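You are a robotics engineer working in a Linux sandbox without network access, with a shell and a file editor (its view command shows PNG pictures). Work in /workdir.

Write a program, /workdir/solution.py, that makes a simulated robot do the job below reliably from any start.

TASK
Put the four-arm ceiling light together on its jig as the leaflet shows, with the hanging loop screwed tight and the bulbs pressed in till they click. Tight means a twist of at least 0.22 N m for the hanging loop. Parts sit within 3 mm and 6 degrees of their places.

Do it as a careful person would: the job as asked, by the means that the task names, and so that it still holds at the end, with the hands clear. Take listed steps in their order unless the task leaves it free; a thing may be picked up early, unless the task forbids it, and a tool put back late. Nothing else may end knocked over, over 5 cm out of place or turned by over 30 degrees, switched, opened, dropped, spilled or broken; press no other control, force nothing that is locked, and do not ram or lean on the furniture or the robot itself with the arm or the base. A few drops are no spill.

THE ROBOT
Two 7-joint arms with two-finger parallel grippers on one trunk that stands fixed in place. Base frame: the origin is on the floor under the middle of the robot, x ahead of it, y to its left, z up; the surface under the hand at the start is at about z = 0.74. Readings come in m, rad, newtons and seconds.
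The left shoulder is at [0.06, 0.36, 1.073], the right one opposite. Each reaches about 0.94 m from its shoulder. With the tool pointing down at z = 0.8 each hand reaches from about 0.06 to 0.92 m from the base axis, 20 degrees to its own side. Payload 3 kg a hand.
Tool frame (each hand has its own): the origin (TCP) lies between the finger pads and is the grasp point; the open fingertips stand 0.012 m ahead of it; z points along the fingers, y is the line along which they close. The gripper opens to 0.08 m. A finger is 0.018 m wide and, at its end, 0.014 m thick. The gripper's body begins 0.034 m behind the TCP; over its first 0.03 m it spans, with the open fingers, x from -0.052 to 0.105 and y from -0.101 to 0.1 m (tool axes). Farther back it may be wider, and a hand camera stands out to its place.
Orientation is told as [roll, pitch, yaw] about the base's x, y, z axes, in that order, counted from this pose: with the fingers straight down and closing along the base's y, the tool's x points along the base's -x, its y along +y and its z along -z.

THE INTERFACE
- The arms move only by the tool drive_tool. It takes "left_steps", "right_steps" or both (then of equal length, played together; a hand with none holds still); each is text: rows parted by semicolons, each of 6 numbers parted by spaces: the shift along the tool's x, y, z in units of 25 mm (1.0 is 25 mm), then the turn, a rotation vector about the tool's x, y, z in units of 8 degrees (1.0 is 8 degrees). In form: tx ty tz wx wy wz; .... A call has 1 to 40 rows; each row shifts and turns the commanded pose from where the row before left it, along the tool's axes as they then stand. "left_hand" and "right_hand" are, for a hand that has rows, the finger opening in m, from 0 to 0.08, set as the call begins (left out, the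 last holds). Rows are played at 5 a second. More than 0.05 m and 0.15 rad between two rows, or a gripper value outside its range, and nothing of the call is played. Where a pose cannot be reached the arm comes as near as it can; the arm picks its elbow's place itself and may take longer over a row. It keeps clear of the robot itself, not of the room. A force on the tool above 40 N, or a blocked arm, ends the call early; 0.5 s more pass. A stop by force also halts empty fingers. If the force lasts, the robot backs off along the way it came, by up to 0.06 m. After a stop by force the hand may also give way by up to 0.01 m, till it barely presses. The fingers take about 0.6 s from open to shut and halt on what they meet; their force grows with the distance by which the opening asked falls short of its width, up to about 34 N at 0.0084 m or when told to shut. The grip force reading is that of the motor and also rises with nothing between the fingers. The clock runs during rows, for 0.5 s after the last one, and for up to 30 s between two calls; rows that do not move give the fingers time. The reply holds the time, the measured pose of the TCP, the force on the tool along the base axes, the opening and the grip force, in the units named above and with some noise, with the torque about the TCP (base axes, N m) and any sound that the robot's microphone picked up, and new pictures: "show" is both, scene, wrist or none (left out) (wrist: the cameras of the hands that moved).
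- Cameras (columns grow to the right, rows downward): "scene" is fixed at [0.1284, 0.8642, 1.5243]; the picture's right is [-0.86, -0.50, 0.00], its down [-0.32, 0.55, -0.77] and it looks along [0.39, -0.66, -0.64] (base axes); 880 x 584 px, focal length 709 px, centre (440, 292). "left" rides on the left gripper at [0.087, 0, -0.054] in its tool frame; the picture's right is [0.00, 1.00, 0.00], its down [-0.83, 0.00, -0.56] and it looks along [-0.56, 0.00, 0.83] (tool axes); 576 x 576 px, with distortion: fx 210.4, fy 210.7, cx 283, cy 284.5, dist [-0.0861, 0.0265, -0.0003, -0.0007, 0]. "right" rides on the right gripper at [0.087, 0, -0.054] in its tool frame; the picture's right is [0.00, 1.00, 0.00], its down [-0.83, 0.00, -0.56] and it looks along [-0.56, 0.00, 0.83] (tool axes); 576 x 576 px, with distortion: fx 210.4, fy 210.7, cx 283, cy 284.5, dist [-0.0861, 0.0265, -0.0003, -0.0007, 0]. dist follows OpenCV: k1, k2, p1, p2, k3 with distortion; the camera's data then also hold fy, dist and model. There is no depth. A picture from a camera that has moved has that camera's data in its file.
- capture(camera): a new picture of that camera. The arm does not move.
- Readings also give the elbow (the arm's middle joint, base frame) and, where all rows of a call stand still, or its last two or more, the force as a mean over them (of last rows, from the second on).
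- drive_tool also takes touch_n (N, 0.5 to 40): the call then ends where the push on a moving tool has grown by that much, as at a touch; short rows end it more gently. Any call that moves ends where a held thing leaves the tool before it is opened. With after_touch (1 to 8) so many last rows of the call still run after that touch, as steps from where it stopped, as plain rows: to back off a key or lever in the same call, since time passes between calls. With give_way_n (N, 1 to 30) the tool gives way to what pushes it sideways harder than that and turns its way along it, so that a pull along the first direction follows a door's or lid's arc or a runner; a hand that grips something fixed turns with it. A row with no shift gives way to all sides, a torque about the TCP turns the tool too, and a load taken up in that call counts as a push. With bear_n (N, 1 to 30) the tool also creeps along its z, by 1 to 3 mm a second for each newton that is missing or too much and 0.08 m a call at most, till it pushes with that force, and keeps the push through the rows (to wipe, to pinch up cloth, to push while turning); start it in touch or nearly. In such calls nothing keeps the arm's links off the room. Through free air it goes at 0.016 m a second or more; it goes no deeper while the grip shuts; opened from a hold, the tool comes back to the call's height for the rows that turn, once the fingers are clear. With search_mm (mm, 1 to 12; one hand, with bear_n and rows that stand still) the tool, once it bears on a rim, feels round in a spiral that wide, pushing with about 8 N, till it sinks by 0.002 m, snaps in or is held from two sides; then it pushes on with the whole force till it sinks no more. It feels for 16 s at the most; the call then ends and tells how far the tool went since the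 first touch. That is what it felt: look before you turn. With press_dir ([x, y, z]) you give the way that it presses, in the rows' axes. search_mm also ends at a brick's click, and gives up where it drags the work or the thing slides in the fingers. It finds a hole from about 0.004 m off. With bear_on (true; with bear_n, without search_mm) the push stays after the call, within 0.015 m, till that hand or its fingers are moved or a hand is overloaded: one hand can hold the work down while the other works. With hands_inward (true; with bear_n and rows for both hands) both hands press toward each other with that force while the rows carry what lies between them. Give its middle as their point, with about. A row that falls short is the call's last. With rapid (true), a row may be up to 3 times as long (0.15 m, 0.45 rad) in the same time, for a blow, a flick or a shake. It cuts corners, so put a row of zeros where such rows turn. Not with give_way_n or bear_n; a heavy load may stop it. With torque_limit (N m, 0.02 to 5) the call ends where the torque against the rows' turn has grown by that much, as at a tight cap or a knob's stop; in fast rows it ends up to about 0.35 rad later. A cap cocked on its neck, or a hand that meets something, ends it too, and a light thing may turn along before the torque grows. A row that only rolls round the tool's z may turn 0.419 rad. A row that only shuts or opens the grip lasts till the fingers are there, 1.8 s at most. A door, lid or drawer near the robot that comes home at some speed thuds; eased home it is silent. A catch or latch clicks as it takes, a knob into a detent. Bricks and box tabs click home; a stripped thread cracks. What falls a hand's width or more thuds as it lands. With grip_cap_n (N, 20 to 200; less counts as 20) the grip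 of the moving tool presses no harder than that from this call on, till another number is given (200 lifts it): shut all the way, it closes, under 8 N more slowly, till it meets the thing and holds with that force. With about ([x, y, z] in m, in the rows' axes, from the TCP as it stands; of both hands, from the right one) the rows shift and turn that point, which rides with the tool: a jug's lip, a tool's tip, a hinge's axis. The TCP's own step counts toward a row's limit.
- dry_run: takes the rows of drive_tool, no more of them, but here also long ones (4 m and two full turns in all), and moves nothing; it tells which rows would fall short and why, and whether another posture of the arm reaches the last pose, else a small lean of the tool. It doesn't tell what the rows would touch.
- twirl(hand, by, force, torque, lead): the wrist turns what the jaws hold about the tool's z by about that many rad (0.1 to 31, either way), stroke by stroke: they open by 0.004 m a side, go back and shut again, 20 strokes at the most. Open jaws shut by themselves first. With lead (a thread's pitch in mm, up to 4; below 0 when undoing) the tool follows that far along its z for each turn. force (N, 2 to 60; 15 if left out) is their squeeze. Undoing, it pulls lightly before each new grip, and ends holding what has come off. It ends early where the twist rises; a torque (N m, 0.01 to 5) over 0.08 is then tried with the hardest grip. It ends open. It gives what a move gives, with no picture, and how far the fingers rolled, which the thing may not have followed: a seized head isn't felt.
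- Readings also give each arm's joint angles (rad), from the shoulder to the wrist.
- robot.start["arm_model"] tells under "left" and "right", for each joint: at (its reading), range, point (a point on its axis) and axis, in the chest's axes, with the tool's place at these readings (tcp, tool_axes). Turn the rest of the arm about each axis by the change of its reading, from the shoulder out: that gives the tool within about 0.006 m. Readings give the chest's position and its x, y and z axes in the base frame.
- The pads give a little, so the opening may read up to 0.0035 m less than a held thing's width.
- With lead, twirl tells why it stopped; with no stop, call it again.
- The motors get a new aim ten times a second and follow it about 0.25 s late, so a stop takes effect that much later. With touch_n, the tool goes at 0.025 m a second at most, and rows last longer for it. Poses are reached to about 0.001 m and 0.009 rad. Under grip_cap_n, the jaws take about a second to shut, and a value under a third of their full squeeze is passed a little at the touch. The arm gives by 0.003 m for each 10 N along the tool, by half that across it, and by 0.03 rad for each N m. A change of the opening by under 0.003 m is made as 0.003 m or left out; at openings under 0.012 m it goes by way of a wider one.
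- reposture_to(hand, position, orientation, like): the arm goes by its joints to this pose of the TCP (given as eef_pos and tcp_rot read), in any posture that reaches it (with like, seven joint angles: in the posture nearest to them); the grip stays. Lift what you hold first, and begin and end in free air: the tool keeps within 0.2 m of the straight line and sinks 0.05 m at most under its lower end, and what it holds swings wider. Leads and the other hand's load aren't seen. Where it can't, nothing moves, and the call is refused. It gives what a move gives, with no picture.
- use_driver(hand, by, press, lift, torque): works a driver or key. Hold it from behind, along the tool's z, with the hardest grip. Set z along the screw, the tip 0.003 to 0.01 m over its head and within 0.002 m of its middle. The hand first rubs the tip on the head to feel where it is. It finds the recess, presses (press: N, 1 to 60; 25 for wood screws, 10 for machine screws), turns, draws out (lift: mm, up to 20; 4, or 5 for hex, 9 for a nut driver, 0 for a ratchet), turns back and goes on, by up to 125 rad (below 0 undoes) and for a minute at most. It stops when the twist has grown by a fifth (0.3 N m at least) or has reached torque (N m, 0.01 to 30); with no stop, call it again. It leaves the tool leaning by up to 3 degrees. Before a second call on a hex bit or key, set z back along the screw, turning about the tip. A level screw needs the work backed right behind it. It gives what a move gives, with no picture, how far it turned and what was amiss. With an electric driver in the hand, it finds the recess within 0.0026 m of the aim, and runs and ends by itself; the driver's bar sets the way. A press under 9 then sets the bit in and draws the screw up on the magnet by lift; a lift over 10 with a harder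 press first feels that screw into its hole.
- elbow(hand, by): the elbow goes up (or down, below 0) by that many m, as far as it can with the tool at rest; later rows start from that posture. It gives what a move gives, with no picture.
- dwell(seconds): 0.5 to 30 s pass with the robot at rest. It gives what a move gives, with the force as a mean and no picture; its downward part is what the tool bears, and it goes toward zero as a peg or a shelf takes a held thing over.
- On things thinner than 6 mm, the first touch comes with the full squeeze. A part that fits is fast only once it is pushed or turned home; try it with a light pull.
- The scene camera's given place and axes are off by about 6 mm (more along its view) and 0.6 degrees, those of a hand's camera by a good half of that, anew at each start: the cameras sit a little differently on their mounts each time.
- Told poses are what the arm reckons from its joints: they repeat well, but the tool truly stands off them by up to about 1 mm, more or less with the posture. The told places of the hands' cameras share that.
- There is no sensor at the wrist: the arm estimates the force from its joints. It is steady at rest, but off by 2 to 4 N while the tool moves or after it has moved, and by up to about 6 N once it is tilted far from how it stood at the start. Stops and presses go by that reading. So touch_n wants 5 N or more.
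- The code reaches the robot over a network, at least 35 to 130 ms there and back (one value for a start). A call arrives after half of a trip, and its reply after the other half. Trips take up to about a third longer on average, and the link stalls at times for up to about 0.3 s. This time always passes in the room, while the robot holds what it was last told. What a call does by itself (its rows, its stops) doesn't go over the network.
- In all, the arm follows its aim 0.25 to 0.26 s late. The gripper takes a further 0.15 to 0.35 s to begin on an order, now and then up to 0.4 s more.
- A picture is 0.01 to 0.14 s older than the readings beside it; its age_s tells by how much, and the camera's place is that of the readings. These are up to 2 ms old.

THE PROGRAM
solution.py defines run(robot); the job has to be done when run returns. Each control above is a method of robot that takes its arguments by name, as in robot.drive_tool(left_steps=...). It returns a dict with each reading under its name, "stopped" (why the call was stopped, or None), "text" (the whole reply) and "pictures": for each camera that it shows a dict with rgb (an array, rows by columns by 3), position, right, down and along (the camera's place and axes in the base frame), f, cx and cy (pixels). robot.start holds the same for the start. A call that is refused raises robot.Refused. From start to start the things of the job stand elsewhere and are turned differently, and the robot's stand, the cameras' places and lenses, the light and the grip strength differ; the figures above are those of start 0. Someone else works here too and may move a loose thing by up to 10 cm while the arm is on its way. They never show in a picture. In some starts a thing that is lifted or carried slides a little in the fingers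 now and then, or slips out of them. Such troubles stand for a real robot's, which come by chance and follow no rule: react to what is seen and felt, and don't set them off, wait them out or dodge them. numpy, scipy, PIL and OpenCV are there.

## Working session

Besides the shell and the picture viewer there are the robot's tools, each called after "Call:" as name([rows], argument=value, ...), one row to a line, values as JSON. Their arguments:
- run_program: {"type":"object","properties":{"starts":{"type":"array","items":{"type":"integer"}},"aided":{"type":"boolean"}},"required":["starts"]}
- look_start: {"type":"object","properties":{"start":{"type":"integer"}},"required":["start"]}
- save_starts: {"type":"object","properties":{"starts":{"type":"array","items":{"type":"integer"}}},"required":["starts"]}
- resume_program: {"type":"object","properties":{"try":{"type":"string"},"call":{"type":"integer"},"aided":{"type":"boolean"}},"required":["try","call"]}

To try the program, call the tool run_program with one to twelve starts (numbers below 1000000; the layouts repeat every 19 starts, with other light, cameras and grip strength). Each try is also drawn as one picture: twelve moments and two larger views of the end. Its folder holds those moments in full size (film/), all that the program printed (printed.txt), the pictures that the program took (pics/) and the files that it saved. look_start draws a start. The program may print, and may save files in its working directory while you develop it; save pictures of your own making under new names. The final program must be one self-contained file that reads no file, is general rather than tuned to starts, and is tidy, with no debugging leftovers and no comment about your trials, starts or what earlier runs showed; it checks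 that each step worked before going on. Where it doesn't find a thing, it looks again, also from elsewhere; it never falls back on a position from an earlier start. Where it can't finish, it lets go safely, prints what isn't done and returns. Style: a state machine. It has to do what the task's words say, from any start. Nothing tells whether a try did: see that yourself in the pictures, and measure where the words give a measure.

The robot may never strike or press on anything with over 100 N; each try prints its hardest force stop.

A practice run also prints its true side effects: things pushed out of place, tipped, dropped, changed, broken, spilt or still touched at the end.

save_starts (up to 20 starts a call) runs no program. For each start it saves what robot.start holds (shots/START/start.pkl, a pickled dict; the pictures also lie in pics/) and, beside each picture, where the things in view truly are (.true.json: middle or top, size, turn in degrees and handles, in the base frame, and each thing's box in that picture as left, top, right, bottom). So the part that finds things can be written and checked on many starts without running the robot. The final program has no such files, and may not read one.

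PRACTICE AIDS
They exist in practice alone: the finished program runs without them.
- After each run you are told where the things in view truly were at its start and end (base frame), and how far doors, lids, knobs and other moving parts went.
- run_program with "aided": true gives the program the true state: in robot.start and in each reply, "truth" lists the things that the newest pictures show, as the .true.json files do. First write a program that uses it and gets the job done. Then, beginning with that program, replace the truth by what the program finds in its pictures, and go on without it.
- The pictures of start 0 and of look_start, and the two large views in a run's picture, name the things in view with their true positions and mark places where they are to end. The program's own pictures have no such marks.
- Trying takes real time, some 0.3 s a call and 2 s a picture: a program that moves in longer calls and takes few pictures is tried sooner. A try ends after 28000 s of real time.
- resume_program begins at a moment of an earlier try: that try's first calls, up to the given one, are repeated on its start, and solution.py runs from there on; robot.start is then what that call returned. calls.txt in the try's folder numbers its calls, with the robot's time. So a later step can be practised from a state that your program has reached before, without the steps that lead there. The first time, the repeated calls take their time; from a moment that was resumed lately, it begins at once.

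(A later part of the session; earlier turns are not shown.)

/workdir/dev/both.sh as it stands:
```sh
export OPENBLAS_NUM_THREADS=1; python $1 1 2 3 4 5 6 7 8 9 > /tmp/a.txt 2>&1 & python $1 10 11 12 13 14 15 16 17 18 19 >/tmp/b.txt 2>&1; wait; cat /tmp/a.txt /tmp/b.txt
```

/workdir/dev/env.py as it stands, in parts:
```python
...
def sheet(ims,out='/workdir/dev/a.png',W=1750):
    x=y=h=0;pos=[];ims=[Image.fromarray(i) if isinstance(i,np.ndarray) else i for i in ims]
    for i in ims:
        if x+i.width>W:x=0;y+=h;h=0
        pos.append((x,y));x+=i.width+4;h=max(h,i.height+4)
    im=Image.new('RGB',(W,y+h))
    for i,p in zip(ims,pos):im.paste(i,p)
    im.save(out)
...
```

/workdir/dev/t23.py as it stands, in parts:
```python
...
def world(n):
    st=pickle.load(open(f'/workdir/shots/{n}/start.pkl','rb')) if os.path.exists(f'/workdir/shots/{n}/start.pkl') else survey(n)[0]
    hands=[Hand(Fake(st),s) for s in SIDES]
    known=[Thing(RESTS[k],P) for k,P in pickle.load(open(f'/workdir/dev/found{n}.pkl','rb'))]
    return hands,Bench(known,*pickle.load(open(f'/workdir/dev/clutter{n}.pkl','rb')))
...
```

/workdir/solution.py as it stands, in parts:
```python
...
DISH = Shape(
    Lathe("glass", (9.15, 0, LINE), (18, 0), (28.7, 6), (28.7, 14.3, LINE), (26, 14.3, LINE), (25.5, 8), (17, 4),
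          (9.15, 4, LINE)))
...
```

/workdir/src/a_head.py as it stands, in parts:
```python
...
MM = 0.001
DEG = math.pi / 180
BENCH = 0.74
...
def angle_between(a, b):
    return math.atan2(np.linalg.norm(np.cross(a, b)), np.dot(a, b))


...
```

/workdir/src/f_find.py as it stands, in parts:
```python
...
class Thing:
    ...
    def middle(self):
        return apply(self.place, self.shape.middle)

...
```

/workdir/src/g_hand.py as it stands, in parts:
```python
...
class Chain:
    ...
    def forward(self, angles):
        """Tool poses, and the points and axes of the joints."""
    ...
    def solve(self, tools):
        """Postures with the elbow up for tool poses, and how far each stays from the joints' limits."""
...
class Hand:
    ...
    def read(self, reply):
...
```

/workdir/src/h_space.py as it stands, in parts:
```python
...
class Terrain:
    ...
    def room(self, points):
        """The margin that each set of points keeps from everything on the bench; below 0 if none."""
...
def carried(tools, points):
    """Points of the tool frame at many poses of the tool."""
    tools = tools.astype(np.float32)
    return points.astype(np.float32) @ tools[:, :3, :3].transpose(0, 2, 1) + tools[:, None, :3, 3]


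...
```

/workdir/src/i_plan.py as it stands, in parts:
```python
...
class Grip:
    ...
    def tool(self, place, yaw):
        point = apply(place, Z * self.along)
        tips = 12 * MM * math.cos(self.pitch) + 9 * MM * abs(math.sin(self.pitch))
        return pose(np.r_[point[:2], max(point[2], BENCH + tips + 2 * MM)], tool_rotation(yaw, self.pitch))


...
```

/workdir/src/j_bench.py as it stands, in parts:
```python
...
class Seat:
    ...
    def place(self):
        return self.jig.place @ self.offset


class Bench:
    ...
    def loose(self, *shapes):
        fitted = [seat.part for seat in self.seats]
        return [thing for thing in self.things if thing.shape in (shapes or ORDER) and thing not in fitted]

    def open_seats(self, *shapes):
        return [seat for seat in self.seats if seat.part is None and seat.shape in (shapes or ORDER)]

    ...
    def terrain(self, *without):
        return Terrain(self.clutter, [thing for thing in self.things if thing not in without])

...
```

```bash
cd /workdir; cat > dev/t25.py <<'E'
__name__='x';exec(open('/workdir/dev/t23.py').read())
hands,b=world(1)
for s in b.seats[:6]:
    t=b.loose(s.shape)[0];t.place=s.place;s.part=t
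te=b.terrain();seat=b.open_seats(DISH)[2];h=hands[0];g=STANDING_GRIPS[DISH][0]
tools=np.array([g.tool(seat.place,y) for y in YAWS[:3]]);ang,lee=h.chain.solve(tools);print(ang,lee,tools[0])
_,joints,_=h.chain.forward(ang);print(joints[0]*1e3)
body=carried(tools,HAND_POINTS);print(te.room(body),body[...,2].min(1))
body[np.linalg.norm(body[..., :2] - seat.place[:2,3], axis=-1) < 36 * MM, 2] = 9;print(te.room(body))
wrist, elbow = joints[:, 5], joints[:, 3]
middles = np.stack([joints[:, 6], wrist, *[wrist + (elbow - wrist) * k / 5 for k in (1, 2, 3)]], 1)
for k in range(5):print(te.room((middles[:,k,None]+LINK_POINTS).astype(np.float32)))
E
python dev/t25.py
```

```text
[[0.64 0.76 0.   1.6  0.   0.78 0.64]
 [0.64 0.76 0.   1.6  0.   0.78 0.9 ]
 [0.64 0.76 0.   1.6  0.   0.78 1.16]] [0.68 0.68 0.68] [[-1.    0.    0.    0.62]
 [ 0.    1.    0.   -0.05]
 [ 0.    0.   -1.    0.82]
 [ 0.    0.    0.    1.  ]]
[[  59.9   359.9  1073.1 ]
 [  59.9   359.9  1073.1 ]
 [ 235.74  230.31 1301.42]
 [ 283.72  194.86 1244.42]
 [ 547.5     0.37 1027.92]
 [ 547.5     0.37 1027.92]
 [ 618.31  -51.78  921.  ]]
[0. 0. 0.] [0.85 0.85 0.85]
[0.02 0.02 0.02]
[0.02 0.02 0.02]
[0.02 0.02 0.02]
[0.02 0.02 0.02]
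[0.02 0.02 0.02]
[0.02 0.02 0.02]
```

```bash
cd /workdir; python - <<'E'
s=open('/workdir/src/h_space.py').read()
s=s.replace("""        middles = np.stack([joints[:, 6], wrist, *[wrist + (elbow - wrist) * k / 5 for k in (1, 2, 3)]], 1)
""","""        flange = tools[which, :3, 3] - 0.2 * tools[which, :3, 2]
        middles = np.stack([flange, *[wrist + (elbow - wrist) * k / 5 for k in range(4)]], 1)
""")
open('/workdir/src/h_space.py','w').write(s)
E
bash dev/both.sh dev/t23.py
```

```text
1 cpu 10 24 arm>ASIDE:l-20:1.4 dish>ASIDE:r0:5.4 dish>ASIDE:l0t:3.6 tube>ASIDE:r20:2.2 arm:r0:0.4 arm:l0:0.4 arm:l0:0.5 arm:r20:3.0 lumn:l-20:0.7 loop:l45:0.3 dish:r0:0.4 dish:l0:0.4 dish:l20:0.7 dish>ASIDE:r-20:3.1 dish:l0:0.4 tube:l0:0.8 tube:r0:0.6 tube:l0:0.4 tube:l20:0.7 bulb:r45:0.4 bulb:r45:0.4 bulb>ASIDE:r20:1.6 bulb:l45:0.4 STUCK bulb[array([ 913., -418.,  752.])]
2 cpu 10 23 dish>ASIDE:l0:6.2 bulb>ASIDE:r0:1.5 tube>ASIDE:r0:1.0 arm:l0:0.5 arm:l20:0.5 arm:l0:0.5 arm:l35:2.9 lumn:l0:0.4 loop:l45:0.6 dish:r0:1.3 dish:l0:0.4 dish:l-20:0.6 dish:r20:1.5 tube:r-20:1.3 tube:r0:0.4 tube:r20:0.9 tube:l20:0.8 bulb:l45:0.3 bulb>ASIDE:l0:1.0 bulb:l45:0.4 bulb>ASIDE:r0t:4.2 bulb:r45:0.3 STUCK bulb[array([ 912., -165.,  752.])]
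3 cpu 13 28 dish>ASIDE:r20t:2.9 tube>ASIDE:r0t:12.8 tube>ASIDE:r20:1.9 tube>ASIDE:l-20:2.0 arm:l0:0.5 arm:l0:0.5 arm:l20:0.7 arm:r0:0.8 lumn:l-20:0.5 loop>ASIDE:l45:1.9 loop>ASIDE:l45:0.7 loop:l45:0.3 dish:r20:0.6 dish:r20:0.7 dish:l0:0.5 dish:r20:0.9 tube:r20:0.9 tube:r0:0.3 tube:l0:0.4 tube:r20:0.8 bulb>ASIDE:r0:1.4 bulb:r45:0.4 bulb>ASIDE:r45:1.3 bulb:r45:0.4 bulb>ASIDE:r0:1.7 bulb:l45:0.3 bulb>ASIDE:r0:2.2 bulb:l45:0.6
4 cpu 11 21 dish>ASIDE:r0:1.8 arm:l0:0.6 arm:r0:0.4 arm:l0:1.4 arm:l0:0.5 lumn:l-20:0.6 STUCK hanging loop[array([617., 216., 747.])] dish:l0:0.5 dish:r0:0.5 dish:l0:0.4 dish:l-20:1.5 tube:r20:0.6 tube:r-20:0.7 tube:l0:0.4 tube:l20:3.2 bulb:r45:1.3 bulb>ASIDE:r45:1.0 bulb:l45:0.3 bulb:l45:0.8 bulb>ASIDE:r0:2.4 bulb:r45:0.8
5 cpu 17 25 dish>ASIDE:l0:2.0 tube>ASIDE:r0:1.4 arm:l0:0.4 arm:l0:0.4 arm:l-20:1.0 arm:r0:0.4 lumn:l-20:0.5 loop>ASIDE:l45:0.9 loop:r45:0.3 dish:r0:0.6 dish:l0:0.4 dish:r20:0.5 dish:r20:1.7 tube:r0:0.3 tube:l0:0.5 tube:r0:0.5 tube:r-20:1.1 bulb>ASIDE:r0:1.4 bulb:r45:0.4 bulb>ASIDE:r0:1.8 bulb:r45:0.4 bulb>ASIDE:r0:1.8 bulb:l45:0.4 bulb>ASIDE:r0t:4.9 bulb:l45:0.6
6 cpu 8 21 bulb>ASIDE:r20:5.9 arm:l0:0.4 arm:r0:0.4 arm:l0:0.6 arm:l0:0.5 lumn:l0:0.4 STUCK hanging loop[array([613., 267., 747.])] dish:l0:0.6 dish:l0:0.4 dish:r20:0.7 dish:r35:2.2 tube:r-20:0.7 tube:l0:0.4 tube:r20:1.1 tube:l0:0.4 bulb:r45:0.3 bulb:r45:0.5 bulb:l45:0.5 bulb>ASIDE:r45:5.7 bulb>ASIDE:r45:0.9 bulb:r45:0.5
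7 cpu 16 25 dish>ASIDE:l0:13.0 dish>ASIDE:l0:1.0 tube>ASIDE:l0:1.5 arm:r0:0.4 arm:r0:0.5 arm:l0:0.4 arm:l35:3.5 lumn:l0:0.4 loop:l45:0.3 dish:l0:0.5 dish:l0:0.4 dish:l0:0.4 dish:r20:0.6 tube:r0:0.4 tube:l0:0.4 tube:r0:0.5 tube:r35:1.1 bulb>ASIDE:l45:0.9 bulb:r45:0.3 bulb>ASIDE:r35:2.1 bulb:l45:0.4 bulb>ASIDE:r20:2.1 bulb:r45:0.4 bulb>ASIDE:r45:2.4 bulb:l45:0.5
8 cpu 16 26 dish>ASIDE:r-20:6.3 bulb>ASIDE:r45:2.5 tube>ASIDE:r0:2.2 tube>ASIDE:l-20:2.1 arm:l0:0.5 arm:l0:0.5 arm:l20:0.6 arm:r-20:1.6 lumn:l-35:0.9 loop>ASIDE:l20:1.6 loop:l45:0.3 dish:l-20:0.6 dish:r20:1.0 dish:r20:0.8 dish:l-20:1.0 tube:r0:0.4 tube:r0:0.4 tube:l20:0.6 tube:r20:0.7 bulb:r45:0.4 bulb>ASIDE:r45:0.9 bulb:l45:0.3 bulb>ASIDE:r0:2.2 bulb:r45:0.5 bulb>ASIDE:r-20t:5.9 bulb:l45:0.4
9 cpu 13 25 bulb>ASIDE:r35:19.7 tube>ASIDE:r20:2.3 tube>ASIDE:r20:2.9 arm:r0:0.4 arm:l0:0.5 arm:l0:0.4 arm:l35:2.8 lumn:r0:0.7 loop>ASIDE:l0:1.4 loop:l45:0.4 dish:r0:0.4 dish:r-20:1.3 dish:l0:0.4 dish:l20:0.6 tube:r0:0.4 tube:l0:0.5 tube:l0:0.6 tube:r-20:1.2 bulb:r45:0.4 bulb>ASIDE:r45:0.9 bulb:l45:0.6 bulb>ASIDE:r0:1.2 bulb:r45:0.4 bulb>ASIDE:r0:1.6 bulb:l45:0.5
10 cpu 36 40 dish>ASIDE:l20:3.7 tube>ASIDE:r0:2.0 arm:l0:0.4 arm:l0:0.4 arm:l20:0.5 arm>ASIDE:l-20:1.5 arm:r20:0.8 lumn:l0:0.5 loop:l45:0.3 dish:l-20:0.6 dish:l0:0.6 dish:r20:0.8 STUCK dish[array([ 932., -384.,  747.])] tube:r0:0.4 tube:r0:0.6 tube:r0:0.6 tube:r20:0.7 bulb:r45:2.3 bulb>ASIDE:r45:1.0 bulb>ASIDE:r45:0.9 bulb>ASIDE:r45:0.9 bulb>ASIDE:r45:0.9 bulb>ASIDE:r45:0.9 bulb>ASIDE:r45:0.9 bulb>ASIDE:r45:0.9 bulb>ASIDE:r45:0.9 bulb>ASIDE:r45:0.9 bulb>ASIDE:r45:0.9 bulb>ASIDE:r45:0.9 bulb>ASIDE:r45:0.9 bulb>ASIDE:r45:0.9 bulb>ASIDE:r45:0.9 bulb>ASIDE:r45:0.9 bulb>ASIDE:r45:0.9 bulb>ASIDE:r45:0.9 bulb>ASIDE:r45:0.9 bulb>ASIDE:r45:0.9 bulb>ASIDE:r45:0.9 bulb>ASIDE:r45:0.9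 bulb>ASIDE:r45:0.9
11 cpu 12 23 dish>ASIDE:l0:1.4 dish>ASIDE:r0:1.2 dish>ASIDE:r20t:5.2 bulb>ASIDE:l0:1.7 arm:r0:0.4 arm:l0:0.4 arm:l0:0.4 arm:l-35:1.7 lumn:l0:0.4 STUCK hanging loop[array([679.,  40., 753.])] dish:l0:0.4 dish:r0:0.4 dish:r20:0.9 dish:r0:0.6 tube:r0:0.7 tube:r0:0.5 tube:r-20:0.6 tube:r-20:2.4 bulb:l45:0.3 bulb:r45:0.4 bulb>ASIDE:r0:1.3 bulb:r45:0.6 STUCK bulb[array([ 661., -483.,  752.])]
12 cpu 14 23 dish>ASIDE:r35:2.3 tube>ASIDE:l0:1.8 arm:l0:0.5 arm:r0:0.4 arm:l0:0.4 arm:r0:0.4 lumn:l0:0.4 loop>ASIDE:l45:0.8 loop:r45:0.3 dish:r0:0.6 dish:l20:0.6 dish:r0:0.4 STUCK dish[array([741.,   5., 747.])] tube:r0:0.5 tube:r0:0.6 tube:l0:0.4 tube:r0:0.6 bulb:r45:0.8 bulb>ASIDE:r45:1.0 bulb:r45:0.4 bulb:r45:1.9 bulb>ASIDE:r0:3.5 bulb:l45:1.7
13 cpu 22 40 arm>ASIDE:l0:0.9 bulb>ASIDE:r0:1.7 bulb>ASIDE:r0:2.9 tube>ASIDE:l0t:12.1 arm:l0:0.4 arm:l0:0.4 arm:l0:0.5 arm:r-20:0.7 lumn:l-35:1.1 loop>ASIDE:l45:2.1 loop>ASIDE:l45:0.8 loop:l45:0.3 dish:l0:0.6 dish:r0:0.4 dish:l0:0.5 STUCK dish[array([ 934., -246.,  747.])] tube:l0:0.4 tube:l0:0.4 tube:r35:0.9 tube:r20:0.7 bulb:l45:0.4 bulb:r45:0.9 bulb>ASIDE:l45:0.9 bulb>ASIDE:l45:0.9 bulb>ASIDE:l45:0.9 bulb>ASIDE:l45:0.9 bulb>ASIDE:l45:0.9 bulb>ASIDE:l45:0.9 bulb>ASIDE:l45:0.9 bulb>ASIDE:l45:0.9 bulb>ASIDE:l45:0.9 bulb>ASIDE:l45:0.9 bulb>ASIDE:l45:0.9 bulb>ASIDE:l45:0.9 bulb>ASIDE:l45:0.9 bulb>ASIDE:l45:0.9 bulb>ASIDE:l45:0.9 bulb>ASIDE:l45:0.9 bulb>ASIDE:l45:0.9 bulb>ASIDE:l45:0.9
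14 cpu 8 24 bulb>ASIDE:r20:5.9 bulb>ASIDE:l-20:6.3 tube>ASIDE:l0:1.1 tube>ASIDE:r-20:4.0 tube>ASIDE:r-20:3.2 arm:r0:0.4 arm:r0:0.3 arm:l0:0.4 arm:l0:0.6 lumn:l0:0.5 STUCK hanging loop[array([683., 128., 749.])] dish:r-20:0.8 dish:l0:0.4 dish:r0:0.4 dish:l0:0.4 tube:r35:1.2 tube:l0:0.3 tube:l0:0.4 tube:l0:0.6 bulb:r45:0.3 bulb:r45:0.5 bulb>ASIDE:r-20:1.2 bulb:l45:0.4 STUCK bulb[array([ 724., -417.,  753.])]
15 cpu 10 20 loop>ASIDE:l20:1.7 dish>ASIDE:r20:2.7 arm:l-20:0.6 arm:l0:0.5 arm:l0:0.4 arm>ASIDE:l-35:6.5 arm:l0:0.5 lumn:l0:0.3 loop:l45:0.5 dish:l0:0.5 dish:r0:0.4 dish:r20:0.6 STUCK dish[array([798., 100., 747.])] tube:r-20:1.0 tube:r20:0.7 tube:l0:0.6 tube:l0:0.5 bulb:l45:1.0 bulb:r45:1.8 STUCK bulb[array([772.,   8., 752.]), array([ 874., -361.,  753.])]
16 cpu 7 22 dish>ASIDE:r0:2.2 bulb>ASIDE:l45:1.8 tube>ASIDE:r0:2.0 arm:l0:0.6 arm:l0:0.4 arm:l0:0.5 arm:l0:3.4 lumn:r0:0.4 loop:l45:0.8 dish:r0:0.4 dish:r0:0.8 dish:r-20:1.1 dish:l20:0.6 tube:r0:0.3 tube:l0:0.4 tube:l-20:0.7 tube:r-35:1.7 bulb:l45:0.3 bulb:l45:0.8 bulb>ASIDE:r0:1.0 bulb:r45:0.4 STUCK bulb[array([ 696., -393.,  752.])]
17 cpu 12 26 dish>ASIDE:r0:1.2 tube>ASIDE:l0:1.1 arm:l0:0.6 arm:l0:0.4 arm:l0:0.4 arm>ASIDE:l-20:2.6 arm:l0:0.5 lumn:l-20:0.5 loop:l45:0.5 dish:r0:0.4 dish:r20:0.8 dish:l0:0.7 dish>ASIDE:r35:4.3 dish:l0:0.5 tube:l0:0.4 tube:r0:0.6 tube:r-20:0.6 tube:r20:0.7 bulb>ASIDE:r45:0.8 bulb:l45:0.3 bulb>ASIDE:r0:1.2 bulb:l45:0.5 bulb>ASIDE:r0:1.4 bulb:r45:0.3 bulb>ASIDE:r-20:3.6 bulb:r45:0.5
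18 cpu 9 22 arm:l0:0.5 arm:r0:0.4 arm:l-20:1.2 arm>ASIDE:r0:1.5 arm:l20:0.7 lumn:l0:0.6 loop:l45:0.3 dish:l0:0.6 dish:r-20:1.2 dish:l0:0.4 dish>ASIDE:r35:5.5 dish:r20:0.9 tube:r0:0.5 tube:r0:0.5 tube:r0:0.6 tube:r-20:2.1 bulb>ASIDE:r45:0.9 bulb>ASIDE:r45:0.8 bulb:l45:0.4 bulb>ASIDE:r0:1.4 bulb:r45:0.3 STUCK bulb[array([ 726., -415.,  752.]), array([ 803., -180.,  752.])]
19 cpu 6 20 bulb>ASIDE:l0:2.3 arm:r-20:0.6 arm:l0:0.8 arm:l0:0.5 arm:l-35:1.7 lumn:l0:0.4 loop>ASIDE:l45:0.7 loop:l45:0.3 dish:l0:0.5 dish:l0:0.6 dish:r20:0.7 dish:l0:0.6 tube:r20:0.7 tube:r0:0.4 tube:r35:1.5 tube:l20:0.8 bulb:l45:0.3 bulb>ASIDE:r0:19.4 bulb:r45:0.4 STUCK bulb[array([ 881., -139.,  753.]), array([ 718., -185.,  752.])]
```

```bash
cd /workdir; cat > dev/t26.py <<'E'
__name__='x';exec(open('/workdir/dev/t23.py').read())
C=[(1,913,-418),(2,912,-165),(4,617,216),(6,613,267),(10,932,-384),(11,679,40),(11,661,-483),(12,741,5),(13,934,-246),(14,683,128),(14,724,-417),(15,798,100),(15,772,8),(15,874,-361),(16,696,-393),(18,726,-415),(18,803,-180),(19,881,-139),(19,718,-185)]
ims=[]
for n,x,y in C:
    hands,b=world(n);t=min(b.loose(),key=lambda t:np.linalg.norm(t.middle[:2]*1e3-[x,y]))
    te=b.terrain();h=np.clip((te.top-BENCH)/.2,0,1)**.5;im=cv2.applyColorMap(np.uint8(h*255),cv2.COLORMAP_TURBO)[...,::-1].copy();im[te.top==0]=40
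    i,j=((t.middle[:2]-MAP_LOW)/CELL).astype(int);im=im[i-55:i+55,j-55:j+55][::-1,::-1]
    im=Image.fromarray(im).resize((330,330),Image.NEAREST);d=ImageDraw.Draw(im);d.text((2,2),f'{n} {NAMES[t.shape]} {x},{y} tilt {angle_between(t.place[:3,2],Z)/DEG:.0f}');ims.append(im)
sheet(ims)
E
python dev/t26.py
```

```text
(no output)
```

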